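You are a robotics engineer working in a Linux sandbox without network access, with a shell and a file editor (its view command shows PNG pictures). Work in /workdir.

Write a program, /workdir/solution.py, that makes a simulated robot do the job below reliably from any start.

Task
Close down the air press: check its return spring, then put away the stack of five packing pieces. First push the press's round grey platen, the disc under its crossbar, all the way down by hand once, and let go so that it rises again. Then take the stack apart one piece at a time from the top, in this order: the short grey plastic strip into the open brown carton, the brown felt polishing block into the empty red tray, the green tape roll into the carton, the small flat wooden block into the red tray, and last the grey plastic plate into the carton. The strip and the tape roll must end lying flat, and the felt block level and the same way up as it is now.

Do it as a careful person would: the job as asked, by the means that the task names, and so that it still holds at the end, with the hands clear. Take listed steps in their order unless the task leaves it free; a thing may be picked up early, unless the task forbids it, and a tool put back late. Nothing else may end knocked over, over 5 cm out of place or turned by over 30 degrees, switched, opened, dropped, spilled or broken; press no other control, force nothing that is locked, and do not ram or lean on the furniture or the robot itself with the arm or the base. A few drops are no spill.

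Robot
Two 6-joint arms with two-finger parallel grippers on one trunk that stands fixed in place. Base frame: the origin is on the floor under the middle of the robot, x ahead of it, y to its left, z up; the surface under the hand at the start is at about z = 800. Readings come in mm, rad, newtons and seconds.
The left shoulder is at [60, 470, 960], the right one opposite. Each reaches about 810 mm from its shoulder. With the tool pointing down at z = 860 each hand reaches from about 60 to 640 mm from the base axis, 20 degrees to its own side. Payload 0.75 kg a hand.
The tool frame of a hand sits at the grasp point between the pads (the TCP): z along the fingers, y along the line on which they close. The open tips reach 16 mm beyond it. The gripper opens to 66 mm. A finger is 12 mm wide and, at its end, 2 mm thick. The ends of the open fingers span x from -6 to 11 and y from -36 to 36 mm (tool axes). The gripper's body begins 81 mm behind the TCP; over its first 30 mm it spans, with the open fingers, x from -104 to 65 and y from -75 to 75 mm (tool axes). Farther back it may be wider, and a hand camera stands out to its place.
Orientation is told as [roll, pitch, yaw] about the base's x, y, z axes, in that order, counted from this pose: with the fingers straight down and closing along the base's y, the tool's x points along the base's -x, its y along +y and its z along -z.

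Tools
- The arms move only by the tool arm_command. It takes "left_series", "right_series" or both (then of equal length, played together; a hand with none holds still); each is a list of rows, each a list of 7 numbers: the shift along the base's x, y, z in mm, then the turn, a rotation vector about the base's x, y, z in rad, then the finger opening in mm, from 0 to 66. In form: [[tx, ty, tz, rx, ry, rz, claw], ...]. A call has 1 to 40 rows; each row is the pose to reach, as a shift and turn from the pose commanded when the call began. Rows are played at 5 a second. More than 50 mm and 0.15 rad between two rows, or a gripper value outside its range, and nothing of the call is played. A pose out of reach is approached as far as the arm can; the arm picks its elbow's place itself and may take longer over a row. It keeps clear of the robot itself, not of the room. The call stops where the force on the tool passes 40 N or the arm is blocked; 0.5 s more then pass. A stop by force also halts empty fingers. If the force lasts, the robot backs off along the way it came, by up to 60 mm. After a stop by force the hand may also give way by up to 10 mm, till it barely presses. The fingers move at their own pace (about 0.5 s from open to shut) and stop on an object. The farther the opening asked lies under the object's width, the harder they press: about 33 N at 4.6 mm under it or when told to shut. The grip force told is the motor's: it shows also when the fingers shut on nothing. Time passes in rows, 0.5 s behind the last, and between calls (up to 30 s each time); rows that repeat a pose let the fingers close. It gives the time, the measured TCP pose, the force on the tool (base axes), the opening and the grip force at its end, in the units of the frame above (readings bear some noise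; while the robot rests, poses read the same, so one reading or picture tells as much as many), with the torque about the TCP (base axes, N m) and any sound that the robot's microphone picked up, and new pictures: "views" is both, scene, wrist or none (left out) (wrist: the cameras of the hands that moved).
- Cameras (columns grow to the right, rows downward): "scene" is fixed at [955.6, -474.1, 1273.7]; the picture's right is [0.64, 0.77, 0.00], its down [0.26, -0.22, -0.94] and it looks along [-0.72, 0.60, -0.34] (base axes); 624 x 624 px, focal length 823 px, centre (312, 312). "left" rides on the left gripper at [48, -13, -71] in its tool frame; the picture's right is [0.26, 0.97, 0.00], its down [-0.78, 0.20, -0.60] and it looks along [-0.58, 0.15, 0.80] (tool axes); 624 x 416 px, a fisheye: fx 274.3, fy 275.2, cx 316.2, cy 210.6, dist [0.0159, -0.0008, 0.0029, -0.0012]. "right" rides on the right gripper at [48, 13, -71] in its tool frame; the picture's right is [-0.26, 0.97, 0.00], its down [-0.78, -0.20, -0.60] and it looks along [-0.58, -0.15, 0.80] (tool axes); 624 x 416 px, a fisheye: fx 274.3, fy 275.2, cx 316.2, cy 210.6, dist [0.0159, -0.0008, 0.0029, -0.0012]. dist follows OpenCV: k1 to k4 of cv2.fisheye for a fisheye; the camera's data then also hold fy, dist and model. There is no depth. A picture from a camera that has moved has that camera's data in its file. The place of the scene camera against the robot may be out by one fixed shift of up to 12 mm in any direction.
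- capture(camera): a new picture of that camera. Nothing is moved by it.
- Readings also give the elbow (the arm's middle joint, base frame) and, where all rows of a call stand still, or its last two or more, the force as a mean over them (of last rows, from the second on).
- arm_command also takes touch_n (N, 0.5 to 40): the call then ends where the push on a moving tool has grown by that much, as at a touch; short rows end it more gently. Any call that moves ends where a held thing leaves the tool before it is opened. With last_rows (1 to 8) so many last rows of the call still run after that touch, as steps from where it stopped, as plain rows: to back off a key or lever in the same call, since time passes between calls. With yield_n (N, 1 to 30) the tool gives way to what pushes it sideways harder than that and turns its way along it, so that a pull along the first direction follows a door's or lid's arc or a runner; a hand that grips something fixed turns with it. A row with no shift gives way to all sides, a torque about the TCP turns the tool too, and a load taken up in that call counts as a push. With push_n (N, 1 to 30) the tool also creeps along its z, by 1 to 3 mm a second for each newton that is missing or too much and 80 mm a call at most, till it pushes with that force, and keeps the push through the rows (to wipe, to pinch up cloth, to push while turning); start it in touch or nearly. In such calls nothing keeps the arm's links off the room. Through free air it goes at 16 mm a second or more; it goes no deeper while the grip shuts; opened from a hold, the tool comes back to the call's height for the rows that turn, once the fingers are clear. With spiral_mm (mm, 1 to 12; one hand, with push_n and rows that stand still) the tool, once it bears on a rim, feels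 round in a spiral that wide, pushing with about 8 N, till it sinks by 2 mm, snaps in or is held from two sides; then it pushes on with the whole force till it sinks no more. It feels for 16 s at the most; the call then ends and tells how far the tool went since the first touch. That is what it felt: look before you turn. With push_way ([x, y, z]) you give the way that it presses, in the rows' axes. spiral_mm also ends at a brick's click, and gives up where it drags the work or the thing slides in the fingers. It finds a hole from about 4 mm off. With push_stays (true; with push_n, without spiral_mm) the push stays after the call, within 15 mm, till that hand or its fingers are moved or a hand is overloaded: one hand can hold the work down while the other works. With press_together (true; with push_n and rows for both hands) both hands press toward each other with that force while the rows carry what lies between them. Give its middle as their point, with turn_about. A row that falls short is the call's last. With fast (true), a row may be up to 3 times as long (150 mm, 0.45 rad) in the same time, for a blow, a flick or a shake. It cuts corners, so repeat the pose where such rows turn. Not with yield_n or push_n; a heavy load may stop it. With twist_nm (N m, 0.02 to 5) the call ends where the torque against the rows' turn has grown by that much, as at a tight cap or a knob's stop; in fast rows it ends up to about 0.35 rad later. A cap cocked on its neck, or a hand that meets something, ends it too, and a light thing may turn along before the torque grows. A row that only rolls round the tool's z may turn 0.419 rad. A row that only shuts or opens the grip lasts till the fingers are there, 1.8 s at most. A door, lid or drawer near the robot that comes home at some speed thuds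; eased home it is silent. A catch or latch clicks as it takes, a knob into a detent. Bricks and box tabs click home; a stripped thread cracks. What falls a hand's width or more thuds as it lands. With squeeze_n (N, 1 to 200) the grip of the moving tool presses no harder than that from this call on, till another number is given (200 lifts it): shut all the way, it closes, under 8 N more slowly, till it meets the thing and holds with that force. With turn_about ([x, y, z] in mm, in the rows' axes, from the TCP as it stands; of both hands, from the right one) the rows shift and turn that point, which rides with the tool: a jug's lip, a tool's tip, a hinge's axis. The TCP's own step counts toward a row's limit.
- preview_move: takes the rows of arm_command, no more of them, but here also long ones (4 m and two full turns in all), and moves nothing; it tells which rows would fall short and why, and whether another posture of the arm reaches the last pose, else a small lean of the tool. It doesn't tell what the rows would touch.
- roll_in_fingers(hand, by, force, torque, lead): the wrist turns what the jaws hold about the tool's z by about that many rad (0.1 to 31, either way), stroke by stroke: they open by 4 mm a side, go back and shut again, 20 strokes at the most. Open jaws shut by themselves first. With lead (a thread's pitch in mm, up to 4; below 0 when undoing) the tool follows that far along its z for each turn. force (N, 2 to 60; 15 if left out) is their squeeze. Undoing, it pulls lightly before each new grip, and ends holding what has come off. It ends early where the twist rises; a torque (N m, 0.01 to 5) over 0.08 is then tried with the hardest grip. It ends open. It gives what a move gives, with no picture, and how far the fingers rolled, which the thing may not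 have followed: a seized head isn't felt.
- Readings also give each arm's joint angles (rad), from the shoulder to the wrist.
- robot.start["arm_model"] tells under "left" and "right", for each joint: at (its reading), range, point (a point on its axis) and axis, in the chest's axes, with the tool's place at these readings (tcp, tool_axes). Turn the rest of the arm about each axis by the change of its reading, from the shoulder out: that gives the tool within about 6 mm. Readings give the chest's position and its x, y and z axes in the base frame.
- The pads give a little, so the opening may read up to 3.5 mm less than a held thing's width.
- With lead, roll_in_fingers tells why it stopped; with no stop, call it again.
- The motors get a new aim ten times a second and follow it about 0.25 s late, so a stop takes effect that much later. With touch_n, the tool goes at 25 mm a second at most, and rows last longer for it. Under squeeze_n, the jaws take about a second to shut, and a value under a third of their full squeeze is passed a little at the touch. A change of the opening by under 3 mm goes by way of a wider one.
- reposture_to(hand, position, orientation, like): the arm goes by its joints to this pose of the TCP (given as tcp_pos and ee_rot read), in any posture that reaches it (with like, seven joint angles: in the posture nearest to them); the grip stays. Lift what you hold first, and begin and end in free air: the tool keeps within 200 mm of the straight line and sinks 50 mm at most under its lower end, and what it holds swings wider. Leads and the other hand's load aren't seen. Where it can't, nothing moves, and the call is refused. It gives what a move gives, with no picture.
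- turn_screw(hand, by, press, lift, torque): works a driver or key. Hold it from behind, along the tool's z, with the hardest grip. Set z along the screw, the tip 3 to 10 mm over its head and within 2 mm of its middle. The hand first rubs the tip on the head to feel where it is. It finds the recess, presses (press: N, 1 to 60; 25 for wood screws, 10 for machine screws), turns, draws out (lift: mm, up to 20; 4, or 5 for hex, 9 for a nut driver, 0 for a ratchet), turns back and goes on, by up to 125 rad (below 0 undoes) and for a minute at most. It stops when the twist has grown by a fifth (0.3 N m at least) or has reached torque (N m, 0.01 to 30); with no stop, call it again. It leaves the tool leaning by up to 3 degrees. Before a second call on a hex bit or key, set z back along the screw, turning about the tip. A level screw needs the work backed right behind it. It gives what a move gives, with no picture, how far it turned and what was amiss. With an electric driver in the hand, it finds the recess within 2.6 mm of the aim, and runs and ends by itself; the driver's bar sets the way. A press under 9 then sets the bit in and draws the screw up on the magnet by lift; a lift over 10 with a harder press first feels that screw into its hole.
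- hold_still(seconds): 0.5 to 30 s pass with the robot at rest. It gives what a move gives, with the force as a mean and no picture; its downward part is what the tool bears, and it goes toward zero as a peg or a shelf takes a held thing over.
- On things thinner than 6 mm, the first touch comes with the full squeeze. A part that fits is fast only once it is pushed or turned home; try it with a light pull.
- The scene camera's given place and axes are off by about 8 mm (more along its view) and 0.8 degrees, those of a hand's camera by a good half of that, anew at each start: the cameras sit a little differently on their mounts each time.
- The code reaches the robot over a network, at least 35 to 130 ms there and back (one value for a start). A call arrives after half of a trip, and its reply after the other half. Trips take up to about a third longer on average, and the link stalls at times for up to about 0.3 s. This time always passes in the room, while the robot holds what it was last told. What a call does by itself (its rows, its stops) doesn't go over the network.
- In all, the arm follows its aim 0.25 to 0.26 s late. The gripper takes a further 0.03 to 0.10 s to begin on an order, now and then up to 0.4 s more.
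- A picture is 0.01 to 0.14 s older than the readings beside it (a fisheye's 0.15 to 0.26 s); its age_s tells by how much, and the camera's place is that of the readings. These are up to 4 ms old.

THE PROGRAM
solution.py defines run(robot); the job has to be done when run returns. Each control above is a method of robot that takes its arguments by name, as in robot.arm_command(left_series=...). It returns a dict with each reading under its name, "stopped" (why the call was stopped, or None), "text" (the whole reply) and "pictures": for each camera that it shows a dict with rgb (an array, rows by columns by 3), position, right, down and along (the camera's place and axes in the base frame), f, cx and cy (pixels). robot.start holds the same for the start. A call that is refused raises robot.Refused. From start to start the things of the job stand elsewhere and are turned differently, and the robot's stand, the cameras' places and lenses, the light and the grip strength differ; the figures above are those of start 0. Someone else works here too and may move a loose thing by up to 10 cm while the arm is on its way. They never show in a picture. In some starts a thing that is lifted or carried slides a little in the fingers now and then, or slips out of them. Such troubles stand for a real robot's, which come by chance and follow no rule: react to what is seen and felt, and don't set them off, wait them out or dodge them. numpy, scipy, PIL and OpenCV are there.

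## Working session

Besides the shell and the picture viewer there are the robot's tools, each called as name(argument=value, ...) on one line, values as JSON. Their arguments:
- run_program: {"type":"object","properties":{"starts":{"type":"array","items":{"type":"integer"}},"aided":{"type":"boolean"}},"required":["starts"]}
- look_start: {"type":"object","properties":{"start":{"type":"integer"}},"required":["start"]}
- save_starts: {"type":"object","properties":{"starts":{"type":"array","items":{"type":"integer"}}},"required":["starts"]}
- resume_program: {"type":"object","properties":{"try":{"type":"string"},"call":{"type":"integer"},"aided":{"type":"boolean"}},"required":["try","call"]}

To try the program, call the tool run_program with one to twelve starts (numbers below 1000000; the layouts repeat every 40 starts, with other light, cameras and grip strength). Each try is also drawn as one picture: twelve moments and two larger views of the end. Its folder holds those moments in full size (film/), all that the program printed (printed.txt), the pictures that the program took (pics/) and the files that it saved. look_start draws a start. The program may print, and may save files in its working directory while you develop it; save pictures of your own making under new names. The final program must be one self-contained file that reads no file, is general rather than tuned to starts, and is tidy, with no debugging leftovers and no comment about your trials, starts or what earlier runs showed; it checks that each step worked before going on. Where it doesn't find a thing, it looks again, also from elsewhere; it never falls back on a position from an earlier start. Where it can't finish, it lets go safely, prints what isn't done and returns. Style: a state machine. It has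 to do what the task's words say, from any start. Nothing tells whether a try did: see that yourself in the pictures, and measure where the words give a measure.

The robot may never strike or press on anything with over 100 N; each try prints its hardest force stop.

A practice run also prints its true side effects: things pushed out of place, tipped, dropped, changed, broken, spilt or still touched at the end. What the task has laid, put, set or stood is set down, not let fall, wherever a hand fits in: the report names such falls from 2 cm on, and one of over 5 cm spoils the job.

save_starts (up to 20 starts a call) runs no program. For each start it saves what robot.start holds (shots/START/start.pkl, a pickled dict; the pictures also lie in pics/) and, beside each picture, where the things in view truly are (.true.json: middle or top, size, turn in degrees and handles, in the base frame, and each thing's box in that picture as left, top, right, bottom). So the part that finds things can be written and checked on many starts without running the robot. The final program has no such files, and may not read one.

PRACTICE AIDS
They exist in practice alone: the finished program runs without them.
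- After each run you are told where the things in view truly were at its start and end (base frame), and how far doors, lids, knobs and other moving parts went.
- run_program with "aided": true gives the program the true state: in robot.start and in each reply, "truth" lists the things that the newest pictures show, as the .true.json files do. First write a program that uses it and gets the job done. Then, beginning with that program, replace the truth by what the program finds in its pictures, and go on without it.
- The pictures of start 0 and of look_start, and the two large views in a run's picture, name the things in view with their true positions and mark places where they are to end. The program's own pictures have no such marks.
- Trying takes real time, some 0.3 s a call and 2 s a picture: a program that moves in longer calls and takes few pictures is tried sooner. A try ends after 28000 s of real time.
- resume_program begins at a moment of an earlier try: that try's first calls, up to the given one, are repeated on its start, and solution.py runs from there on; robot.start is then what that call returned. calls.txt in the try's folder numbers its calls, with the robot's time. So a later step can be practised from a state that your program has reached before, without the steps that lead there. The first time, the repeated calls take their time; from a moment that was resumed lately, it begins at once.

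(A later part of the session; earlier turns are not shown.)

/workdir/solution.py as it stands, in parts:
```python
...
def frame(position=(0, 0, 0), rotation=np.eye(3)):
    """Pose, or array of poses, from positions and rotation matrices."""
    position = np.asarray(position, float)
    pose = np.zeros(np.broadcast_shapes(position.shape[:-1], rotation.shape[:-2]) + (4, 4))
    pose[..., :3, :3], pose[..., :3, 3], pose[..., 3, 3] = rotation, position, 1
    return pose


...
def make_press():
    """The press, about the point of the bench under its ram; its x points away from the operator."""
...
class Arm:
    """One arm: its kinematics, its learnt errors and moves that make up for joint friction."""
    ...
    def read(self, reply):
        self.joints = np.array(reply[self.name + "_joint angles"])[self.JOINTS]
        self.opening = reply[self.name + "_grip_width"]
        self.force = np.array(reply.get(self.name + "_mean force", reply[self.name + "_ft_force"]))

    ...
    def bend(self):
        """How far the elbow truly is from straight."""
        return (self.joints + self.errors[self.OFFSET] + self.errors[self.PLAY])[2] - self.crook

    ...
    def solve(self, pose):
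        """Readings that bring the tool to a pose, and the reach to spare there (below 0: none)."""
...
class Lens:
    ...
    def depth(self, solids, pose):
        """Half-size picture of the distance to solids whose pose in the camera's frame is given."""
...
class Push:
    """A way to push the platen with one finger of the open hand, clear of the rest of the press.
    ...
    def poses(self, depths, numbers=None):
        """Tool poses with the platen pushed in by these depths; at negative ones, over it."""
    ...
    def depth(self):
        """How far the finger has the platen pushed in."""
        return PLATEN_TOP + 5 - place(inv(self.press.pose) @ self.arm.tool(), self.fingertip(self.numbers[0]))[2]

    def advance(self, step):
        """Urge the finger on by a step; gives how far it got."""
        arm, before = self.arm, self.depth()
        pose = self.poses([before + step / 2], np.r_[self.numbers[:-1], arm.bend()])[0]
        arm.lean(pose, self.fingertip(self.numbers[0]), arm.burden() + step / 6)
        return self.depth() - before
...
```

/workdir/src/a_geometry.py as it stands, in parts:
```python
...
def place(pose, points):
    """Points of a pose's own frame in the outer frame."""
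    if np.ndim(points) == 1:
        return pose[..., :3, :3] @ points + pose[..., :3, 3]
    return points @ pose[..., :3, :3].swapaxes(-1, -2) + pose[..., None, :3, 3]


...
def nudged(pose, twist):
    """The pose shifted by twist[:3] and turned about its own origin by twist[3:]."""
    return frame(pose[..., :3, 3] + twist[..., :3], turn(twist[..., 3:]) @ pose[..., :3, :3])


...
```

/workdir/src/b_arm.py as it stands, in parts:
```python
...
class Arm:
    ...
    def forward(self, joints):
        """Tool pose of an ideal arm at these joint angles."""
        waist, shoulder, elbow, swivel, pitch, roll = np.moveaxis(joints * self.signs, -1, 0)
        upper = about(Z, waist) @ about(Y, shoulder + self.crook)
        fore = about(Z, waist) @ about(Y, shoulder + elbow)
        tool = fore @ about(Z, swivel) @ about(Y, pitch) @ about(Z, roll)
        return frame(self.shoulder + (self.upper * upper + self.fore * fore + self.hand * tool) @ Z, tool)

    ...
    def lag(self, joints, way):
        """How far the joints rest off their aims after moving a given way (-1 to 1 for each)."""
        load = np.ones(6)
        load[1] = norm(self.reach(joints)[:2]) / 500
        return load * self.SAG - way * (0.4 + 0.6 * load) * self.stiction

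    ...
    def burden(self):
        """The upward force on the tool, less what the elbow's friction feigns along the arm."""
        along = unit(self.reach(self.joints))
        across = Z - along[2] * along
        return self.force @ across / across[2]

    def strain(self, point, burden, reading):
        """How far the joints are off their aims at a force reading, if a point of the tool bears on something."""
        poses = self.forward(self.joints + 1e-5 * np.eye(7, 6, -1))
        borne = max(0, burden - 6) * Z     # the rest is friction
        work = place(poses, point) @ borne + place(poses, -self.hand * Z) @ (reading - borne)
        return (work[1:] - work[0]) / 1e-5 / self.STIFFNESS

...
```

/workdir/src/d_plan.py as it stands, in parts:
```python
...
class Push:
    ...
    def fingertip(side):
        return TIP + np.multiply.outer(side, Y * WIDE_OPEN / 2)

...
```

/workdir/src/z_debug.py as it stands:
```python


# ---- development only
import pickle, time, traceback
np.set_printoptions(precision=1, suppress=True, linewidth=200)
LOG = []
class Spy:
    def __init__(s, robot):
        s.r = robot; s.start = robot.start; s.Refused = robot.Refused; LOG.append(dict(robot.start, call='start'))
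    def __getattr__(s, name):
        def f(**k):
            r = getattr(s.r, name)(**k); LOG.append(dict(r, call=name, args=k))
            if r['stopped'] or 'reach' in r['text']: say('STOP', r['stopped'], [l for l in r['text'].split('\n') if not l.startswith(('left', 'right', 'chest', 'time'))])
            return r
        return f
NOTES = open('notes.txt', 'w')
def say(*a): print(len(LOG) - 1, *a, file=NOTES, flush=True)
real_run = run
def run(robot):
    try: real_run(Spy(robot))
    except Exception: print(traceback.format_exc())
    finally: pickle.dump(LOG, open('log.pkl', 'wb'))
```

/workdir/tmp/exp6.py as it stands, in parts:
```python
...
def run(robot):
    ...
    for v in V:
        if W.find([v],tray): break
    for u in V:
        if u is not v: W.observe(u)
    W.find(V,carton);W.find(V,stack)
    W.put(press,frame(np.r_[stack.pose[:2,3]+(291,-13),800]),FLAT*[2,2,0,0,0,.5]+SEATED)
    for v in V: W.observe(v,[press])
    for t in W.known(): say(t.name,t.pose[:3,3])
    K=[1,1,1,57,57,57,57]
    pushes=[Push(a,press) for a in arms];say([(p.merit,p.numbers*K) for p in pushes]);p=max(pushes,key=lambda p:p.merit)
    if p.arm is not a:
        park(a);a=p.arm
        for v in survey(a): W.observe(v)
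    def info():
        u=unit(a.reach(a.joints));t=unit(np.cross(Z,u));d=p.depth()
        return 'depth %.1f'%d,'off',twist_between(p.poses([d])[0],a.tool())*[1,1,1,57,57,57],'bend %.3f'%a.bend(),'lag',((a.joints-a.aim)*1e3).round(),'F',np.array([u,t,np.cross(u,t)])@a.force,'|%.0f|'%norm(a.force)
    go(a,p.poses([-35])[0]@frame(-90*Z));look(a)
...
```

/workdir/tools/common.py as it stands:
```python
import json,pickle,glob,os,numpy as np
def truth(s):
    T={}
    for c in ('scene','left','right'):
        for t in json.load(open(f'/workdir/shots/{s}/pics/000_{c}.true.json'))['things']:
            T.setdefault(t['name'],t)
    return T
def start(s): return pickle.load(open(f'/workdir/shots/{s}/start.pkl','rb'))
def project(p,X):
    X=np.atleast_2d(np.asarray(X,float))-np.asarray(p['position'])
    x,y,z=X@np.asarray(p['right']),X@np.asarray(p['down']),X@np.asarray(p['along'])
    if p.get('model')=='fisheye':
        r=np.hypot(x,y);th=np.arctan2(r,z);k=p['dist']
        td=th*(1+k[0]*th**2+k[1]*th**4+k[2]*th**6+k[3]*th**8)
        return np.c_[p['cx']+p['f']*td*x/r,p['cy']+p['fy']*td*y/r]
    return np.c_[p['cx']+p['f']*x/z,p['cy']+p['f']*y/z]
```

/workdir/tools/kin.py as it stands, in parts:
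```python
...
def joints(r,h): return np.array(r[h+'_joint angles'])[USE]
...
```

run_program(starts=[9], aided=true)

```text
start 9: the program ran to its end; ended at 26 s after 11 calls; force stops 0; side effects: none; picture: runs/013_start9/film.png
truly, at the start (base frame, mm): press platen middle [651.0, -143.0, 946.0], slid to -0.0 (shut 0.0, open 70.0); short grey plastic strip middle [360.0, -130.0, 882.0], turned -90.0 degrees; coaster carton middle [349.0, 16.0, 822.0], turned -85.0 degrees; felt polishing block middle [360.0, -130.0, 858.0], turned -90.0 degrees; red parts tray middle [328.0, -265.0, 816.0], turned -174.0 degrees; insulating tape middle [360.0, -130.0, 832.0], turned -90.0 degrees; wooden packing piece middle [360.0, -130.0, 819.0], turned -90.0 degrees; grey plastic plate middle [360.0, -130.0, 807.0], turned -90.0 degrees; clamp pad middle [527.0, -234.0, 830.0], slid to -0.0 (shut 0.0, open 30.0); work lamp button middle [454.0, -452.0, 1541.0], slid to -0.0 (shut 0.0, open 4.0); cork pad middle [565.0, 415.0, 811.0], turned -90.0 degrees; grooved pine coaster middle [555.0, 555.0, 806.0], turned -82.0 degrees; cork pad middle [566.0, 413.0, 808.0], turned -93.0 degrees; cork pad middle [565.0, 416.0, 805.0], turned -88.0 degrees; green cork tray middle [565.0, 415.0, 809.0], turned -90.0 degrees
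truly, at the end (base frame, mm): press platen middle [651.0, -143.0, 946.0], slid to -0.0 (shut 0.0, open 70.0); short grey plastic strip middle [360.0, -130.0, 882.0], turned -90.0 degrees; coaster carton middle [349.0, 16.0, 822.0], turned -85.0 degrees; felt polishing block middle [360.0, -130.0, 858.0], turned -90.0 degrees; red parts tray middle [328.0, -265.0, 816.0], turned -174.0 degrees; insulating tape middle [360.0, -130.0, 832.0], turned -90.0 degrees; wooden packing piece middle [360.0, -130.0, 819.0], turned -90.0 degrees; grey plastic plate middle [360.0, -130.0, 807.0], turned -90.0 degrees; clamp pad middle [527.0, -234.0, 830.0], slid to -0.0 (shut 0.0, open 30.0); fittings drawer middle [356.0, -57.0, 675.0], slid to 0.0 (shut 0.0, open 340.0); pine blank middle [572.0, 147.0, 834.0], turned -88.0 degrees; pine blank middle [571.0, 147.0, 822.0], turned -88.0 degrees; pine blank middle [572.0, 147.0, 810.0], turned -90.0 degrees; blue parts box middle [570.0, 205.0, 822.0], turned -90.0 degrees; grooved pine coaster middle [669.0, -264.0, 864.0], turned -90.0 degrees; cork pad middle [565.0, 415.0, 811.0], turned -90.0 degrees
truly, parts that move: press platen slides from 0 (shut) to 70 (open) mm: -0 at the start, -0 to -0 on the way, -0 at the end; clamp pad slides from 0 (shut) to 30 (open) mm: -0 at the start, -0 to -0 on the way, -0 at the end; work lamp button slides from 0 (shut) to 4 (open) mm: -0 at the start, -0 to -0 on the way, -0 at the end; tools drawer slides from 0 (shut) to 340 (open) mm: 0 at the start, 0 to 0 on the way, 0 at the end; fittings drawer slides from 0 (shut) to 340 (open) mm: 0 at the start, 0 to 0 on the way, 0 at the end
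Traceback (most recent call last):
  File "solution.py", line 943, in run
    try: real_run(Spy(robot))
         ~~~~~~~~^^^^^^^^^^^^
  File "solution.py", line 889, in run
    pushes=[Push(a,press) for a in arms];say([(p.merit,p.numbers*K) for p in pushes]);p=max(pushes,key=lambda p:p.merit)
                                                       ~~~~~~~~~^~
ValueError: operands could not be broadcast together with shapes (8,) (7,)
```

```bash
cd /workdir && tail -n +11 runs/013_start9/notes.txt | cut -c1-170
```

```text
11 stack [ 364.5 -130.4  845. ]
```

```bash
cd /workdir && sed -i 's/K=\[1,1,1,57,57,57,57\]/K=[1,1,1,57,57,57,57,1]/' tmp/exp6.py && cat src/[a-y]_*.py tmp/exp6.py src/z_debug.py > solution.py && cat > tmp/chk.py <<'E'
exec(open('/workdir/tools/dev.py').read())
S=start(0)
R=types.SimpleNamespace(start=S,arm_command=lambda **k:(print(np.array(k['right_series'])[-1]),S)[1])
S['stopped']=None
a=Arm(R,'right');press=make_press();press.pose=frame((651,-143,800));p=Push(a,press)
a.joints=a.solve(p.poses([10])[0])[0];a.aim=a.joints.copy();print(a.bend(),p.numbers,p.depth());a.force=np.array([0,0,20.]);p.advance(5)
E
python tmp/chk.py
```

```text
0.36402925651619245 [ 1.  -5.  21.7 -0.7 -2.7 -0.   0.   0.4] 9.999999999999858
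[ -7.3   2.3 -10.2   0.    0.   -0.   66. ]
```

run_program(starts=[9], aided=true)

```text
start 9: the program ran to its end; ended at 228 s after 135 calls; force stops 11, the hardest at 41 N; side effects: none; picture: runs/014_start9/film.png
truly, at the start (base frame, mm): press platen middle [651.0, -143.0, 946.0], slid to -0.0 (shut 0.0, open 70.0); short grey plastic strip middle [360.0, -130.0, 882.0], turned -90.0 degrees; coaster carton middle [349.0, 16.0, 822.0], turned -85.0 degrees; felt polishing block middle [360.0, -130.0, 858.0], turned -90.0 degrees; red parts tray middle [328.0, -265.0, 816.0], turned -174.0 degrees; insulating tape middle [360.0, -130.0, 832.0], turned -90.0 degrees; wooden packing piece middle [360.0, -130.0, 819.0], turned -90.0 degrees; grey plastic plate middle [360.0, -130.0, 807.0], turned -90.0 degrees; clamp pad middle [527.0, -234.0, 830.0], slid to -0.0 (shut 0.0, open 30.0); work lamp button middle [454.0, -452.0, 1541.0], slid to -0.0 (shut 0.0, open 4.0); cork pad middle [565.0, 415.0, 811.0], turned -90.0 degrees; grooved pine coaster middle [555.0, 555.0, 806.0], turned -82.0 degrees; cork pad middle [566.0, 413.0, 808.0], turned -93.0 degrees; cork pad middle [565.0, 416.0, 805.0], turned -88.0 degrees; green cork tray middle [565.0, 415.0, 809.0], turned -90.0 degrees
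truly, at the end (base frame, mm): press platen middle [651.0, -143.0, 946.0], slid to -0.0 (shut 0.0, open 70.0); short grey plastic strip middle [360.0, -130.0, 882.0], turned -90.0 degrees; coaster carton middle [349.0, 16.0, 822.0], turned -85.0 degrees; felt polishing block middle [360.0, -130.0, 858.0], turned -90.0 degrees; red parts tray middle [328.0, -265.0, 816.0], turned -174.0 degrees; insulating tape middle [360.0, -130.0, 832.0], turned -90.0 degrees; wooden packing piece middle [360.0, -130.0, 819.0], turned -90.0 degrees; grey plastic plate middle [360.0, -130.0, 807.0], turned -90.0 degrees; clamp pad middle [527.0, -234.0, 830.0], slid to -0.0 (shut 0.0, open 30.0); grooved pine coaster middle [669.0, -264.0, 864.0], turned -90.0 degrees; black suction head middle [653.0, -395.0, 885.0], turned -90.0 degrees; transfer pusher middle [681.0, -369.0, 873.0], slid to -0.0 (shut 0.0, open 122.0); fittings drawer middle [356.0, -57.0, 675.0], slid to 0.0 (shut 0.0, open 340.0); pine blank middle [572.0, 147.0, 834.0], turned -88.0 degrees; pine blank middle [571.0, 147.0, 822.0], turned -88.0 degrees; pine blank middle [572.0, 147.0, 810.0], turned -90.0 degrees
truly, parts that move: press platen slides from 0 (shut) to 70 (open) mm: -0 at the start, -0 to 56.6 on the way, -0 at the end; clamp pad slides from 0 (shut) to 30 (open) mm: -0 at the start, -0 to -0 on the way, -0 at the end; work lamp button slides from 0 (shut) to 4 (open) mm: -0 at the start, -0 to -0 on the way, -0 at the end; tools drawer slides from 0 (shut) to 340 (open) mm: 0 at the start, 0 to 0 on the way, 0 at the end; fittings drawer slides from 0 (shut) to 340 (open) mm: 0 at the start, 0 to 0 on the way, 0 at the end; transfer pusher slides from 0 (shut) to 122 (open) mm: -0 at the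 start, -0 to -0 on the way, -0 at the end
```

```bash
cd /workdir && tail -n +11 runs/014_start9/notes.txt | cut -c1-170
```

```text
11 stack [ 365.2 -130.4  845. ]
11 [(np.float64(9.069563206094358), array([   1. ,   -3.4,   22.9,  -38. , -155.2,    1.6,    0.2,    0.4])), (np.float64(-194.96925143735655), array([  1. ,  -2.5,  19.4
13 go gap 30 rows 45 err [ 0.7  0.1  1.  -0.6  0.7 -0.7] [  0.5  27.2 -57.2   5.3  44.4 -16.5] [ 2.5 15.3  8.9  2.9  3.5  1.1]
14 look {'tray': '0.95', 'press': '0.84', 'stack': '0.70'} [ 656.5 -144.1  800. ]
14 9.083996652337017 [   1.    -3.1   22.5  -37.2 -155.4    1.1   -0.3    0.4]
16 look {'tray': '0.85', 'press': '0.86'} [ 656.5 -144.1  800. ]
17 depth -35.1 off [-2.9  1.7  0.  -0.   0.2  0.3] bend 0.388 lag [ 5. -9. 22. -2. -4.  5.] F [6.1 1.  4. ] |7|
18 depth -31.6 off [-1.3  3.2 -0.   0.4 -0.5  0.5] bend 0.395 lag [ 7. -4.  8. -0. -7.  5.] F [9.4 0.7 4.8] |11|
19 depth -20.0 off [-1.3  2.1 -0.   0.2 -0.3  0.3] bend 0.390 lag [ 2. 11. -5. -2. -3.  2.] F [-26.9  -0.    3.1] |27|
20 depth -10.1 off [-0.8  0.  -0.1 -0.  -0.2  0.2] bend 0.394 lag [ 0.  9.  7. -3. -4.  2.] F [-20.6   0.4   3.6] |21|
21 look {'press': '0.87'} [ 656.4 -144.1  800. ]
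22 depth -4.9 off [ 0.  -0.2  0.   0.1 -0.1  0.5] bend 0.390 lag [-2.  8.  1.  3.  3. -7.] F [-20.8   0.8   4.4] |21|
23 depth -1.4 off [-0.2  0.  -0.2 -0.  -0.4  0.4] bend 0.399 lag [ 0. -4. 10. -1. -8. -1.] F [ 1.6 -0.2  4. ] |4|
24 depth -1.0 off [-0.8  1.  -0.2 -0.2 -0.4  0.5] bend 0.399 lag [ 6. -2.  2. -9. -0. -3.] F [-1.   0.7  7.5] |8|
25 depth -1.5 off [ 0.2  0.  -0.2 -0.1 -0.5  0.5] bend 0.400 lag [  4. -16.  -3. -16.  -5.  -5.] F [8.8 1.5 9.2] |13|
26 depth -1.7 off [-0.4  0.8 -0.3 -0.1 -0.6  0.5] bend 0.400 lag [  6. -22.  -7. -24.  -9.  -5.] F [ 5.3 -0.8  9.6] |11|
27 depth -1.4 off [ 0.2  0.  -0.3 -0.1 -0.6  0.6] bend 0.409 lag [  4. -27.   1. -25. -16.  -6.] F [16.2  2.1 11.4] |20|
28 depth -1.4 off [ 0.2  0.  -0.3 -0.1 -0.6  0.6] bend 0.409 lag [  4. -30. -11. -29. -12. -11.] F [-6.2  0.2 13.7] |15|
29 depth -1.4 off [ 0.2  0.  -0.3 -0.  -0.6  0.6] bend 0.409 lag [  4. -38. -15. -36. -15. -12.] F [-4.4 -0.2 14.7] |15|
30 depth -1.4 off [ 0.2  0.2 -0.3 -0.  -0.6  0.6] bend 0.411 lag [  4. -43. -15. -40. -18. -12.] F [19.4  2.6 16.3] |25|
31 depth -0.7 off [-0.1  0.3 -0.2  0.  -0.6  0.6] bend 0.413 lag [  4. -48. -18. -44. -20. -13.] F [ 7.7 -0.5 18.1] |20|
32 depth -0.5 off [-0.3  0.8  0.   0.3 -0.4  0.2] bend 0.399 lag [  5. -49. -38. -44. -10. -13.] F [-0.3  1.7 20.2] |20|
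33 depth -1.5 off [ 0.4 -0.4 -0.   0.2 -0.4  0.4] bend 0.402 lag [  2. -67. -24. -52. -25. -16.] F [25.2 -0.4 19.3] |32|
34 depth -0.7 off [ 0.3  0.2 -0.   0.2 -0.3  0.5] bend 0.400 lag [ -1. -59. -28. -44. -22. -21.] F [ 2.3  0.1 21.7] |22|
35 STOP stopped in row 3 (right hand): the force on the tool passed its limit at 40 N (the readings are from after the stop); the commanded pose is now the measured one [
35 depth 2.3 off [-0.5  0.8 -0.4 -0.3 -0.5  1. ] bend 0.409 lag [ 0. 16.  8.  0.  0.  0.] F [33.6 -0.3 21.7] |40|
36 depth 1.4 off [-3.   0.3  1.3  2.   0.6 -0.5] bend 0.416 lag [ -0. -81. -23. -29. -18.  -2.] F [22.9 -1.   1.7] |23|
37 depth -1.6 off [ 1.3 -1.1  0.1  0.7 -0.8 -0.5] bend 0.404 lag [-2.  7. -7. -5.  9. 19.] F [-27.5   1.5   6.1] |28|
38 depth -1.2 off [ 0.3 -2.4 -0.2 -0.1 -0.4 -0.1] bend 0.404 lag [ -1. -10.  -2. -14.   1.   4.] F [-22.8  -1.3   6. ] |24|
39 depth -1.7 off [ 0.4 -1.6 -0.3 -0.1 -0.7 -0. ] bend 0.409 lag [  2. -12.   3. -20.   2.  10.] F [20.5  2.3 10.1] |23|
40 depth -1.0 off [ 0.2 -1.8 -0.4 -0.2 -0.8  0. ] bend 0.418 lag [  4. -27.   0. -35.  -4.   6.] F [19.  -0.3 11.8] |22|
41 depth -0.4 off [ 0.5 -2.2 -0.2  0.  -0.7 -0.1] bend 0.414 lag [  3. -28. -16. -35.   3.   2.] F [-17.4   0.9  13.8] |22|
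42 depth -0.9 off [ 0.3 -1.9 -0.1  0.2 -0.5 -0.2] bend 0.411 lag [  0. -38. -19. -38.  -1.   1.] F [-8.9 -1.6 14.8] |17|
43 depth -1.4 off [ 0.2 -2.2 -0.1  0.2 -0.5 -0.2] bend 0.413 lag [ -0. -45. -15. -41.  -4.   1.] F [ 3.2  0.5 16.6] |17|
44 depth -1.2 off [ 0.2 -1.9 -0.1  0.2 -0.5 -0.1] bend 0.414 lag [ -0. -50. -20. -46.  -7.  -2.] F [14.4 -0.  18.1] |23|
45 depth -0.1 off [-0.  -2.  -0.1  0.3 -0.6  0. ] bend 0.427 lag [ -1. -60. -10. -51. -17.  -2.] F [31.9  0.1 20.3] |38|
46 depth -0.1 off [ 0.3 -1.4  0.1  0.7 -0.7 -0.2] bend 0.425 lag [ -1. -63. -30. -55. -11.  -0.] F [-2.3  0.9 23.1] |23|
47 depth 0.1 off [ 0.4 -2.   0.4  1.1 -0.5 -0.5] bend 0.423 lag [ -4. -75. -35. -58. -16.  -1.] F [11.8 -1.9 23.7] |27|
48 depth 0.7 off [ 0.4 -1.8  0.4  1.1 -0.6 -0.4] bend 0.425 lag [ -5. -78. -32. -57. -19.  -1.] F [12.1 -0.6 25.3] |28|
49 depth 4.1 off [ 0.4 -2.   0.3  1.  -0.6 -0.5] bend 0.423 lag [ -5. -78. -39. -62. -18.  -3.] F [-19.   -1.6  26.7] |33|
50 depth 7.4 off [ 0.6 -2.5  0.3  1.1 -0.6 -0.4] bend 0.432 lag [ -7. -89. -30. -68. -26.  -3.] F [20.7 -1.8 25.5] |33|
51 STOP stopped in row 3 (right hand): the force on the tool passed its limit at 40 N (the readings are from after the stop); the commanded pose is now the measured one [
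51 depth 8.9 off [ 0.6 -0.9  0.2  0.8 -0.5 -0.3] bend 0.411 lag [ 0. 16.  8.  0.  0.  0.] F [-22.9   0.1  28.8] |37|
52 depth 6.4 off [-4.8 -2.3  1.7  2.4  1.2 -1. ] bend 0.437 lag [  -7. -123.  -17.  -41.  -24.   -0.] F [27.6 -3.3  3.9] |28|
53 depth 2.0 off [ 1.1 -0.7  0.   0.8 -0.9 -0.1] bend 0.421 lag [ -2.  -1. -14.  -5.  12.  15.] F [-23.3   3.3  11.5] |26|
54 depth 1.3 off [ 0.9 -1.2 -0.3 -0.1 -0.7  0.5] bend 0.413 lag [ -1. -27. -20. -30.  -6. -10.] F [-19.9  -2.5  11.7] |23|
55 depth 1.7 off [ 0.8 -1.3 -0.3 -0.1 -0.6  0.5] bend 0.414 lag [ -1. -31. -11. -31. -12. -10.] F [12.1 -0.9 12. ] |17|
56 depth 1.8 off [ 0.8 -1.2 -0.3 -0.1 -0.7  0.7] bend 0.421 lag [ -1. -35.  -5. -33. -16. -10.] F [34.   1.3 13.4] |37|
57 depth 2.3 off [ 0.9 -1.2 -0.3  0.1 -0.9  0.5] bend 0.427 lag [ -1. -39.  -9. -39. -19.  -7.] F [ 9.3 -1.8 15.3] |18|
58 depth 2.3 off [ 0.9 -1.2 -0.3  0.1 -0.9  0.5] bend 0.427 lag [ -1. -44. -18. -44. -17.  -9.] F [ 2.1  0.7 16.9] |17|
59 depth 2.3 off [ 0.9 -1.2 -0.3  0.2 -0.9  0.4] bend 0.427 lag [ -1. -50. -21. -49. -19.  -8.] F [-7.7 -1.4 18.8] |20|
60 STOP stopped in row 3 (right hand): the force on the tool passed its limit at 40 N (the readings are from after the stop); the commanded pose is now the measured one [
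60 depth 0.6 off [ 0.9 -0.8 -0.5 -0.1 -1.   0.8] bend 0.432 lag [ 0. 16.  8.  0.  0.  0.] F [36.5  0.6 18.3] |41|
61 depth -1.6 off [-1.2 -1.4  0.8  1.4  0.1 -0.4] bend 0.421 lag [ -2. -59. -35. -28.  -3.  -6.] F [-4.6 -2.6  2.1] |6|
62 depth -1.3 off [-0.7 -0.6  0.   0.6 -0.8  0. ] bend 0.432 lag [-0. -2. 15. -5. -1. 17.] F [7.1 2.4 5.1] |9|
63 depth -1.2 off [-0.9 -0.8  0.   0.5 -0.7 -0. ] bend 0.432 lag [ 5. -7.  0. -9.  9. 14.] F [-8.9  0.4  7. ] |11|
64 depth -1.0 off [-0.3  0.  -0.1  0.5 -0.9  0.3] bend 0.430 lag [  5. -12.  -5. -15.   3.   8.] F [-21.2   1.5  10.2] |24|
65 depth -1.2 off [ 0.4 -1.4 -0.2  0.4 -0.9  0.2] bend 0.434 lag [  3. -28.  -5. -28.  -8.   4.] F [27.2  0.2 11.1] |29|
66 depth -1.9 off [-0.2 -0.6 -0.2  0.3 -0.9  0.4] bend 0.432 lag [  3. -29. -13. -30.  -3.   0.] F [-16.9  -1.1  12.4] |21|
67 depth -1.2 off [-0.  -1.7 -0.2  0.4 -1.   0.4] bend 0.448 lag [  3. -41.   3. -36. -15.   4.] F [31.   1.4 14.9] |34|
68 depth -0.8 off [-0.1 -0.8  0.1  0.8 -0.9  0.2] bend 0.444 lag [  1. -41. -22. -37.  -4.   3.] F [-11.4   0.7  17.2] |21|
69 depth -0.8 off [-0.1 -0.8  0.1  0.8 -0.9  0.2] bend 0.444 lag [  1. -52. -22. -45. -13.   1.] F [-15.6  -0.8  18.1] |24|
70 depth -1.5 off [ 0.2 -1.   0.1  0.8 -1.   0.1] bend 0.442 lag [  1. -56. -26. -48. -13.   0.] F [-0.1 -0.3 20.6] |21|
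71 depth 0.6 off [-0.7 -0.5  0.2  0.8 -0.6  0.4] bend 0.439 lag [ -0. -62. -31. -47. -15. -12.] F [-0.5 -0.1 21.2] |21|
72 depth 0.6 off [-0.7 -0.5  0.2  0.8 -0.6  0.4] bend 0.439 lag [ -1. -69. -29. -45. -14. -11.] F [ 0.2  0.4 24.8] |25|
73 depth 5.4 off [-0.1 -1.2  0.1  0.8 -0.7  0.5] bend 0.446 lag [ -3. -78. -29. -56. -25. -15.] F [15.  -1.1 24. ] |28|
74 depth 6.8 off [-0.1 -1.3  0.1  0.7 -0.7  0.4] bend 0.444 lag [ -3. -76. -36. -56. -17. -15.] F [-13.8  -1.1  25.1] |29|
75 depth 11.0 off [-0.1 -1.6  0.2  0.9 -0.6  0.4] bend 0.446 lag [ -5. -79. -34. -55. -20. -17.] F [ 8.2  0.6 26.3] |28|
76 depth 14.3 off [-0.2 -1.6  0.2  0.8 -0.6  0.4] bend 0.446 lag [ -5. -83. -38. -58. -19. -17.] F [ 9.4 -1.5 27.2] |29|
77 depth 20.0 off [-0.1 -1.4  0.   0.6 -0.8  0.5] bend 0.446 lag [ -5. -82. -40. -62. -20. -19.] F [-7.2 -1.8 27. ] |28|
78 depth 22.8 off [-0.2 -1.8  0.1  0.6 -0.5  0.6] bend 0.446 lag [ -5. -86. -39. -62. -18. -24.] F [ 2.3 -0.5 27.3] |27|
79 depth 27.2 off [-0.4 -1.5  0.1  0.6 -0.6  0.7] bend 0.451 lag [ -5. -87. -35. -59. -22. -26.] F [23.3 -1.  29.1] |37|
80 depth 31.3 off [-0.3 -1.3  0.   0.5 -0.7  0.7] bend 0.448 lag [ -4. -89. -46. -66. -19. -28.] F [-15.6  -1.4  28.5] |32|
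81 depth 35.9 off [-0.5 -1.8  0.   0.5 -0.7  0.7] bend 0.453 lag [ -4. -90. -37. -67. -21. -25.] F [ 2.5 -0.5 28.8] |29|
82 depth 39.4 off [-0.7 -1.6 -0.1  0.5 -0.8  0.8] bend 0.460 lag [ -3. -94. -35. -69. -22. -25.] F [22.7 -0.1 30.6] |38|
83 depth 44.6 off [-0.7 -1.1  0.2  1.  -0.7  0.7] bend 0.463 lag [ -3. -97. -42. -67. -24. -26.] F [ 5.9 -0.1 31.9] |32|
84 depth 47.7 off [ 0.2 -1.7  0.3  1.2 -0.9  0.5] bend 0.463 lag [  -6. -103.  -47.  -70.  -24.  -21.] F [-2.1 -1.8 32. ] |32|
85 depth 50.8 off [-0.5 -1.6  0.3  1.2 -0.8  0.5] bend 0.467 lag [  -6. -106.  -44.  -69.  -26.  -19.] F [16.3 -1.1 31.9] |36|
86 depth 54.4 off [-0.5 -0.9  0.4  1.3 -0.9  0.6] bend 0.468 lag [  -5. -103.  -46.  -67.  -24.  -19.] F [20.9 -0.5 33.2] |39|
88 STOP stopped in row 2 (right hand): the force on the tool passed its limit at 40 N (the readings are from after the stop); the commanded pose is now the measured one [
88 depth 53.2 off [-0.4 -0.6  0.   0.8 -1.   0.8] bend 0.463 lag [ 0. 16.  8.  0.  0.  0.] F [-13.2   1.1   4.2] |14|
89 depth 37.7 off [ 0.3  0.1  0.   0.8 -1.1  1.2] bend 0.461 lag [-1. -6.  3. -1. -3. -1.] F [ 5.9 -0.3  5.2] |8|
90 depth 29.0 off [ 0.3  0.4 -0.2  0.5 -1.2  1.3] bend 0.460 lag [-2.  1.  2. -2. -8. -6.] F [ 9.  -1.2  3.7] |10|
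91 depth 19.8 off [ 0.4  0.7 -0.1  0.8 -1.4  1. ] bend 0.458 lag [ 1.  6.  4. -6. -9.  3.] F [18.6  0.1  2.6] |19|
92 depth 11.3 off [ 0.4  0.6 -0.   0.9 -1.2  1.1] bend 0.460 lag [ -0.   7.   9.  -3. -13.   2.] F [10.5  0.7  1.7] |11|
93 depth 3.8 off [ 1.1  0.7 -0.2  0.7 -1.5  1.1] bend 0.456 lag [ -1.  16.   4.  -4. -11.   1.] F [ 0.4 -0.4  0.8] |1|
94 depth -0.6 off [ 1.1  1.1 -0.1  0.8 -1.3  0.9] bend 0.444 lag [-2. 27. -2. -4. -6.  2.] F [ 2.2 -0.2 -1.4] |3|
95 depth -1.8 off [-2.4  3.7  0.2  0.9 -0.7  0.9] bend 0.435 lag [ 1. 35.  4.  5. -2.  1.] F [-11.6  -1.   -4.8] |13|
96 depth -4.4 off [ 0.9 -0.4  0.1  0.8 -0.9  0.6] bend 0.437 lag [ -1.  40.  20.   5. -12.   4.] F [20.6  0.5 -7.7] |22|
97 depth -14.1 off [ 2.3  0.6  0.2  1.  -0.9  0.8] bend 0.423 lag [-4. 47.  8.  8. -8. -2.] F [-5.3 -0.7 -7.5] |9|
98 depth -23.8 off [ 1.3 -0.5  0.2  0.7 -0.4  0.5] bend 0.411 lag [-4. 44. 10. 11. -2. -5.] F [-5.9 -0.5 -7.9] |10|
99 depth -37.5 off [ 0.8 -1.7  0.2  0.6 -0.2  0.2] bend 0.409 lag [-2. 34. 20.  8. -3. -3.] F [22.4 -0.4 -6.8] |23|
100 look {'press': '0.89'} [ 656.4 -144.1  800. ]
102 look {'tray': '0.98', 'press': '0.87', 'stack': '0.70'} [ 656.4 -144.1  800. ]
103 go gap 30 rows 20 err [-2.3 -1.9  3.5 -1.5  0.8 -0.2] [  5.1   2.3 -23.5 -16.4  48.6  10.6] [ 2.8 14.6  8.1  3.1  4.   1. ]
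108 probe -30 [-32.    1.1  -0.4] [-15.6 -11.8  -2.5]
109 probe -20 [-18.8  -0.6   1.4] [-17.2 -13.1  -1.5]
110 probe -10 [-9.1 -1.1  0.3] [-17.1 -11.5  -2.5]
111 STOP stopped in row 5 (right hand): the force on the tool passed its limit at 41 N (the readings are from after the stop); the commanded pose is now the measured one 
111 probe 0 [-9.1  0.2 -0.6] [-1.2 -0.1  0.9]
112 STOP stopped in row 5 (right hand): the force on the tool passed its limit at 40 N (the readings are from after the stop); the commanded pose is now the measured one 
112 probe 10 [-7.7 -0.1 -0.6] [8.2 7.2 6.4]
113 STOP stopped in row 5 (right hand): the force on the tool passed its limit at 40 N (the readings are from after the stop); the commanded pose is now the measured one 
113 probe 20 [-7.3  1.1 -1.6] [4.3 3.8 5.9]
114 STOP stopped in row 5 (right hand): the force on the tool passed its limit at 40 N (the readings are from after the stop); the commanded pose is now the measured one 
114 probe 30 [-8.1  1.8 -2.8] [8.6 6.  8.3]
118 go gap 24 rows 3 err [ 0.6 -0.   3.7  0.4 -0.1 -0.3] [-1.9 -4.4 -4.2  4.4  2.7  2.6] [ 2.9 17.1  6.8  3.7  3.5  1.3]
126 probe -30 [-30.9  -0.9  -2. ] [-11.2  -6.3  -0.2]
127 probe -20 [-21.8  -0.2  -1.1] [-16.3  -8.7  -1.6]
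128 probe -10 [-10.1   1.1  -1.3] [-17.   -9.1  -2.3]
129 probe 0 [-6.1  0.8 -1.6] [-31.7 -15.2   1.9]
130 STOP stopped in row 4 (right hand): the force on the tool passed its limit at 40 N (the readings are from after the stop); the commanded pose is now the measured one 
130 probe 10 [-6.7  0.7 -1.8] [4.9 3.5 7.5]
131 STOP stopped in row 5 (right hand): the force on the tool passed its limit at 40 N (the readings are from after the stop); the commanded pose is now the measured one 
131 probe 20 [-6.5  0.3 -1.4] [-0.5  0.2  4.7]
132 STOP stopped in row 5 (right hand): the force on the tool passed its limit at 40 N (the readings are from after the stop); the commanded pose is now the measured one 
132 probe 30 [-7.   0.8 -1.3] [6.8 3.9 8. ]
```

```bash
cd /workdir && cat > tools/fr.py <<'E'
exec(open('/workdir/tools/dev.py').read())
np.set_printoptions(precision=2)
L=pickle.load(open(f'runs/014_start9/log.pkl','rb'));h='right'
a=Arm(types.SimpleNamespace(start=L[0]),h);pt=Push.fingertip(1.)
def felt(r):
    a.read(r);return a.joints-a.lag(a.joints,0)-a.strain(pt,a.burden(),a.force)
R=[];E=[];DQ=[]
for i in range(23,100):
    if L[i]['stopped'] or L[i-1]['stopped'] or L[i-2]['stopped']: continue
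    f0,f1=felt(L[i-1]),felt(L[i]);row=np.array(L[i]['args'][h+'_series'][-1][:6])
    w=lambda P:norm(place(P,-a.hand*Z)-a.shoulder)
    P=a.forward(f0);exp=a.solve(nudged(P,row))[0]
    R.append(row*[1,1,1,200,200,200]);E.append(w(a.forward(f1))-w(nudged(P,row)));DQ.append((f1-exp)*1e3)
    if 62<i<88: print(i,R[-1],'exp ds %.2f err %.2f'%(w(nudged(P,row))-w(P),E[-1]),DQ[-1][:3],a.force-L[i][h+'_ft_force'])
R,E=np.array(R),np.array(E);A=np.c_[R,R[:,0]*0+1];c=np.linalg.lstsq(A,E,rcond=None)[0];print(E.std(),c.round(3).tolist(),(E-A@c).std(),np.corrcoef(E[1:],E[:-1])[0,1],np.std(DQ,0))
print(L[86]['text']);print(L[88]['text']);print(L[88]['args']);print(L[36]['text'],L[36]['args'])
E
python tools/fr.py
```

```text
63 [-2.86  6.96 -3.52  1.18  0.2   2.34] exp ds 0.07 err 0.05 [ 2.14  0.55 -0.69] [-2.65 -1.25 -0.96]
64 [-0.59 -1.34 -6.91 -0.56  2.7  -0.97] exp ds -0.26 err 0.26 [-3.71  7.27 -4.01] [6.22 5.48 1.92]
65 [-4.48  0.95 -8.75 -0.96  4.6  -0.67] exp ds -0.53 err -0.83 [ 1.8  -4.92 12.32] [-0.6   0.14  0.37]
66 [ 0.7   1.57 -1.33  1.07 -0.33  0.14] exp ds 0.46 err 0.43 [ 9.21 -1.03 -6.46] [ 0.49  0.31 -0.55]
67 [ 2.51 -7.   -7.08 -1.3   2.73 -2.68] exp ds -0.45 err -1.98 [-5.34 -3.8  28.47] [-0.3  -0.71  1.04]
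68 [-1.2   6.72 -1.07  3.08 -0.9   1.34] exp ds 0.56 err 0.38 [-2.78  4.44 -5.44] [-1.67 -2.19 -1.17]
69 [-3.81  0.21 -7.81 -1.31  3.92 -0.61] exp ds -0.40 err 0.38 [ 5.78 -3.41 -5.44] [0.07 1.03 0.01]
70 [ 0.5  -4.11 -7.37 -1.47  2.54 -1.45] exp ds -0.50 err -0.01 [2.61 2.7  0.11] [-3.62 -3.05 -0.88]
71 [-1.3  -1.88 -6.31 -0.52  3.05 -1.53] exp ds -0.17 err 0.33 [ 0.27 -1.73 -4.67] [-0.85 -0.48 -1.26]
72 [-0.54 -0.62 -5.97 -1.77  1.18  0.35] exp ds -0.19 err -0.29 [-3.05  5.6   4.02] [-1.15 -0.41 -0.52]
73 [-3.75  1.45 -7.48  0.12  3.55 -0.68] exp ds -0.18 err -0.55 [ 3.69 -7.3   7.65] [24.28 24.35  7.45]
74 [ 1.59 -0.86 -3.91  0.03  0.17 -0.01] exp ds 0.15 err 0.52 [ 3.18 -0.67 -7.19] [-0.67 -1.8  -0.6 ]
75 [-0.99 -2.81 -7.98 -1.18  3.07 -0.98] exp ds -0.50 err -0.28 [-8.07  0.76  3.9 ] [-6.19 -5.17 -1.75]
76 [-3.74  4.39 -5.63 -0.55  1.39  1.65] exp ds -0.00 err -0.13 [ 3.31 -0.37  1.78] [-1.13 -0.83  0.15]
77 [ 0.32 -2.06 -5.56 -0.38  1.77 -0.86] exp ds 0.01 err 0.40 [ 5.64  0.02 -5.46] [3.53 4.28 1.67]
78 [ 0.98 -4.23 -6.97 -0.59  2.46 -1.16] exp ds -0.36 err 0.11 [-1.51 -3.38 -1.5 ] [-0.76 -1.94  0.05]
79 [-1.48  0.15 -5.85 -1.44  1.16  0.31] exp ds -0.14 err -0.95 [ 0.81  2.24 12.82] [-0.53 -0.8   0.85]
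80 [ 0.29  0.43 -4.05  1.2   0.95 -0.54] exp ds 0.34 err 0.88 [  3.67  -2.55 -11.91] [1.62 1.8  1.4 ]
81 [-0.32 -4.1  -7.73 -1.9   2.64 -0.56] exp ds -0.55 err -0.27 [-1.1  -2.49  3.69] [4.11 4.19 1.17]
82 [-0.81  0.48 -5.63 -0.14  1.05  0.5 ] exp ds -0.14 err -1.12 [-2.22  0.81 14.81] [-1.55 -1.57  1.05]
83 [-0.44  1.97 -3.67  1.64  0.68 -0.15] exp ds 0.35 err -0.34 [-3.15  2.15  4.38] [3.87 3.98 0.38]
84 [-2.25  1.72 -5.9  -0.51  1.34  1.04] exp ds -0.05 err 0.24 [ 4.55 -3.48 -3.12] [ 0.37 -0.03  0.52]
85 [ 0.01 -3.64 -6.56 -1.42  2.   -0.73] exp ds -0.26 err -0.49 [ 0.75 -7.16  6.26] [-0.04  0.8   0.02]
86 [ 0.76 -0.08 -4.48  0.09  0.13  0.38] exp ds 0.21 err -0.59 [-2.11  1.04  7.54] [ 0.68 -1.22  0.74]
87 [0. 0. 0. 0. 0. 0.] exp ds 0.00 err 0.11 [-1.08 -0.05 -1.35] [1.46 0.78 0.99]
0.6072089358314986 [-0.007, -0.029, 0.056, 0.128, 0.18, 0.149, -0.163] 0.5601932734910549 -0.15633603351393985 [5.24 4.31 9.01 6.24 6.51 4.88]
time: 152.4
left_tcp_pos: [248.5, 449.3, 1097.9]
left_ee_rot: [-0.002, -0.005, -0.002]
left_ft_force: [-0.3, -0.3, -0.7]
left_mean force: [0.24, 0.05, -0.05]
left_ft_torque: [0.01, 0.04, 0.01]
left_grip_width: 66.0
left_finger_force: 0.0
left_joint angles: [0.106, -0.553, 0.0, 1.951, 0.002, 1.738, 0.105]
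left_elbow: [-46.1, 481.1, 1247.0]
right_tcp_pos: [616.0, -101.1, 896.7]
right_ee_rot: [0.346, 0.571, -2.691]
right_ft_force: [11.1, 11.0, 35.4]
right_mean force: [11.78, 9.78, 36.14]
right_ft_torque: [-1.29, -0.41, 0.13]
right_grip_width: 66.0
right_finger_force: 0.0
right_joint angles: [0.726, 0.979, 0.0, 0.668, -0.548, 1.096, -2.609]
right_elbow: [270.8, -282.9, 1078.0]
right joints allow a turn about the tool's z of: [5.585, -0.349]
chest position: [-0.3, 0.0, 960.0]
chest axes: [[1.0, 0.0, 0.0004], [0.0, 1.0, -0.0002], [-0.0004, 0.0002, 1.0]]
stops so far: 3, the hardest at 40 N
time: 154.3
left_tcp_pos: [248.5, 449.3, 1097.9]
left_ee_rot: [-0.002, -0.005, -0.002]
left_ft_force: [0.3, 0.4, 0.4]
left_ft_torque: [0.04, 0.01, -0.03]
left_grip_width: 66.0
left_finger_force: 0.0
left_joint angles: [0.106, -0.553, 0.0, 1.951, 0.002, 1.738, 0.105]
left_elbow: [-46.1, 481.1, 1247.0]
right_tcp_pos: [615.9, -100.1, 898.2]
right_ee_rot: [0.354, 0.572, -2.683]
right_ft_force: [-11.0, -8.3, 2.0]
right_ft_torque: [0.07, -0.24, -0.04]
right_grip_width: 66.0
right_finger_force: 0.1
right_joint angles: [0.728, 0.981, 0.0, 0.663, -0.555, 1.1, -2.613]
right_elbow: [271.2, -282.0, 1077.1]
right joints allow a turn about the tool's z of: [5.585, -0.349]
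chest position: [-0.3, -0.2, 960.0]
chest axes: [[1.0, 0.0, 0.0003], [0.0, 1.0, 0.0], [-0.0003, 0.0, 1.0]]
stops so far: 4, the hardest at 40 N
stopped in row 2 (right hand): the force on the tool passed its limit at 40 N (the readings are from after the stop); the commanded pose is now the measured one
{'right_series': [[1.7011067795417603, 2.845010663714163, 10.432711667580179, 0.004304580970009473, -0.016050494703971442, 0.00358140921635463, 66.0], [1.7011067795417603, 2.845010663714163, 10.432711667580179, 0.004304580970009473, -0.016050494703971442, 0.00358140921635463, 66.0], [1.7011067795417603, 2.845010663714163, 10.432711667580179, 0.004304580970009473, -0.016050494703971442, 0.00358140921635463, 66.0]]}
time: 92.3
left_tcp_pos: [248.8, 449.4, 1097.6]
left_ee_rot: [-0.002, -0.003, -0.002]
left_ft_force: [0.0, 0.7, -0.6]
left_mean force: [0.8, -0.11, 0.01]
left_ft_torque: [-0.01, 0.0, -0.01]
left_grip_width: 66.0
left_finger_force: 0.0
left_joint angles: [0.106, -0.552, 0.0, 1.951, 0.002, 1.738, 0.105]
left_elbow: [-46.1, 481.1, 1247.0]
right_tcp_pos: [613.6, -99.0, 950.6]
right_ee_rot: [0.323, 0.627, -2.737]
right_ft_force: [11.8, 9.9, 7.2]
right_mean force: [16.86, 13.91, 7.23]
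right_ft_torque: [-0.38, -0.26, 0.22]
right_grip_width: 66.0
right_finger_force: 0.0
right_joint angles: [0.735, 0.922, 0.0, 0.616, -0.55, 1.162, -2.601]
right_elbow: [264.0, -285.9, 1093.9]
right joints allow a turn about the tool's z of: [5.585, -0.349]
chest position: [-0.0, -0.1, 960.0]
chest axes: [[1.0, 0.0, 0.0001], [0.0, 1.0, -0.0001], [-0.0001, 0.0001, 1.0]]
stops so far: 1, the hardest at 40 N {'right_series': [[-5.916641183935326, -0.08851797133422679, -8.000697363061818, 0.04784329861067128, 0.04886070147295292, -0.04657100222287451, 66.0], [-5.916641183935326, -0.08851797133422679, -8.000697363061818, 0.04784329861067128, 0.04886070147295292, -0.04657100222287451, 66.0], [-5.916641183935326, -0.08851797133422679, -8.000697363061818, 0.04784329861067128, 0.04886070147295292, -0.04657100222287451, 66.0]]}
```

```bash
cd /workdir && cat tools/gripov.py | head -40; cat tools/carve.py | head -40; python -c "
import pickle
g=pickle.load(open('tmp/gripviews.pkl','rb'));print(type(g),len(g));print([type(x) for x in g[0]] if not isinstance(g,dict) else g.keys())"
```

```text
import sys; sys.path.insert(0,'/workdir/tools')
from vis import *; from common import *
K={(s,h):(T,d) for s,h,T,d,az in pickle.load(open('tmp/gripviews.pkl','rb'))}
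def cub(x0,x1,y0,y1,z0,z1): return [(x,y,z) for x in(x0,x1) for y in(y0,y1) for z in(z0,z1)]
def parts(h):
    o=[];sy=13 if h=='right' else -13
    for sg in(-1,1):
        o.append([(x,sg*(33+y),z) for x0,x1,y0,y1,z in[(-.8,9.4,0,2,16.3),(-24,23,5,27,-50)] for x in(x0,x1) for y in(y0,y1)])
        o.append([(x,sg*(33+y),z) for x,y,z in cub(-20,16,5,27,-81,-58)])
    o+=[cub(-24,14,-75,75,-99,-81),cub(-36,14,-20,20,-165,-99),cub(34,62,sy-14,sy+14,-92,-71),[(x,y,z) for x,z in[(-101.5,-95.7),(-63.5,-113.5),(-111,-116.5),(-73,-134)] for y in(-21,21)],cub(-25,25,-25,25,-220,-175)]
    return [Solid(v,2,0) for v in o]
TT=[]
for k in[(25,'right'),(25,'left'),(0,'right'),(10,'right'),(9,'left'),(24,'right')]:
    T,d=K[k];v=View(start(k[0])['pictures']['scene']);c=v.pix(app(inv(T),np.array([-10,0,-90.])))+d;sc=600/(260*v.f[0]/np.linalg.norm(T[:3,3]))
    A=np.array([[sc,0,300-sc*c[0]],[0,sc,300-sc*c[1]]]);im=cv2.warpAffine((255*(v.rgb/255.)**.55).astype('u1'),A,(600,600),flags=cv2.INTER_CUBIC)
    for so in parts(k[1]):
        for u in (contour(v,T,so,np.eye(4),[])[1]+d)*sc+A[:,2]: cv2.circle(im,(int(u[0]),int(u[1])),1,(0,255,255),-1)
    TT.append(im)
cv2.imwrite('tmp/a.png',np.vstack([np.hstack(TT[:3]),np.hstack(TT[3:])])[...,::-1])
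import sys; sys.path.insert(0,'/workdir/tools')
from vis import *; from common import *
C=pickle.load(open('tmp/startcams2.pkl','rb'));fa,FX=pickle.load(open('tmp/fingers.pkl','rb'))
X=np.mgrid[-130:90:2,-100:100:2,-220:30:2].astype('f4');P=X.reshape(3,-1).T
def fsolid(sg,g=66):
    a=fa;return Solid([(a[i],sg*(g/2+a[2+j]),a[4]) for i in(0,1) for j in(0,1)]+[(a[5+i],sg*(g/2+a[7+j]),-20) for i in(0,1) for j in(0,1)],2,1)
F=[fsolid(-1),fsolid(1)];acc=np.zeros(len(P));cnt=np.zeros(len(P));tiles=[];rng=np.random.default_rng(0);keep=[]
for s in range(30):
    S=start(s);v=View(S['pictures']['scene']);lum=np.clip(v.im.max(2),70,110)
    for h in('left','right'):
        if (s,h) not in C: continue
        p,R=pose(S,h);M=inv(frame(R,p))@campose(S['pictures'][h]);x=FX[s,h];M=frame(rv(x[3:])@M[:3,:3],M[:3,3]+x[:3]);G=C[s,h]@inv(M);T=inv(G)@C[s,'scene']
        c=[contour(v,T,f,np.eye(4),[]) for f in F];Q,uv,n=[np.concatenate(z) for z in zip(*c)];m=Q[:,2]>-19;Q,uv,n=Q[m],uv[m],n[m]
        if len(Q)<60 or not v.inside(v.pix(app(inv(T),np.array([[0,0,-110.]]))))[0]: continue
        D=np.mgrid[-20:20:.5,-20:20:.5].reshape(2,-1).T;U=uv+D[:,None];sm=lambda U:cv2.remap(lum,U[...,0].astype('f4'),U[...,1].astype('f4'),cv2.INTER_LINEAR)
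        sc=(sm(U+1.5*n)-sm(U-1.5*n)).mean(1);d=D[sc.argmax()]
        if sc.max()<28: continue
        u=np.rint(v.pix(app(inv(T),P))+d).astype(int);ok=v.inside(u,0);dark=v.im.max(2)<108
        acc[ok]+=dark[u[ok,1],u[ok,0]];cnt[ok]+=1;az=np.degrees(np.arctan2(T[1,3],T[0,3]));print(s,h,round(sc.max()),d,round(az),T[:3,3].round());keep.append((s,h,T,d,az))
pickle.dump(keep,open('tmp/gripviews.pkl','wb'))
V=(acc/np.maximum(cnt,1)).reshape(X.shape[1:])**4
def pic(A,x0,y0):
    im=cv2.cvtColor(cv2.resize((A.T*255).astype('u1'),None,fx=6,fy=6,interpolation=cv2.INTER_NEAREST),cv2.COLOR_GRAY2BGR)
    for t in range(-220,140,20):
        cv2.line(im,((t-x0)*3+3,0),((t-x0)*3+3,2000),(0,120,0));cv2.putText(im,str(t),((t-x0)*3+5,12),0,.4,(0,255,255));cv2.line(im,(0,(t-y0)*3+3),(2000,(t-y0)*3+3),(0,120,0));cv2.putText(im,str(t),(0,(t-y0)*3),0,.4,(0,255,255))
    return im
cv2.imwrite('tmp/a.png',np.hstack([pic(V.max(1),-130,-220),pic(V.max(0),-100,-220)]))
<class 'list'> 40
[<class 'int'>, <class 'str'>, <class 'numpy.ndarray'>, <class 'numpy.ndarray'>, <class 'numpy.float64'>]
```

```bash
cd /workdir && python tools/gripov.py
```

```text
(no output)
```

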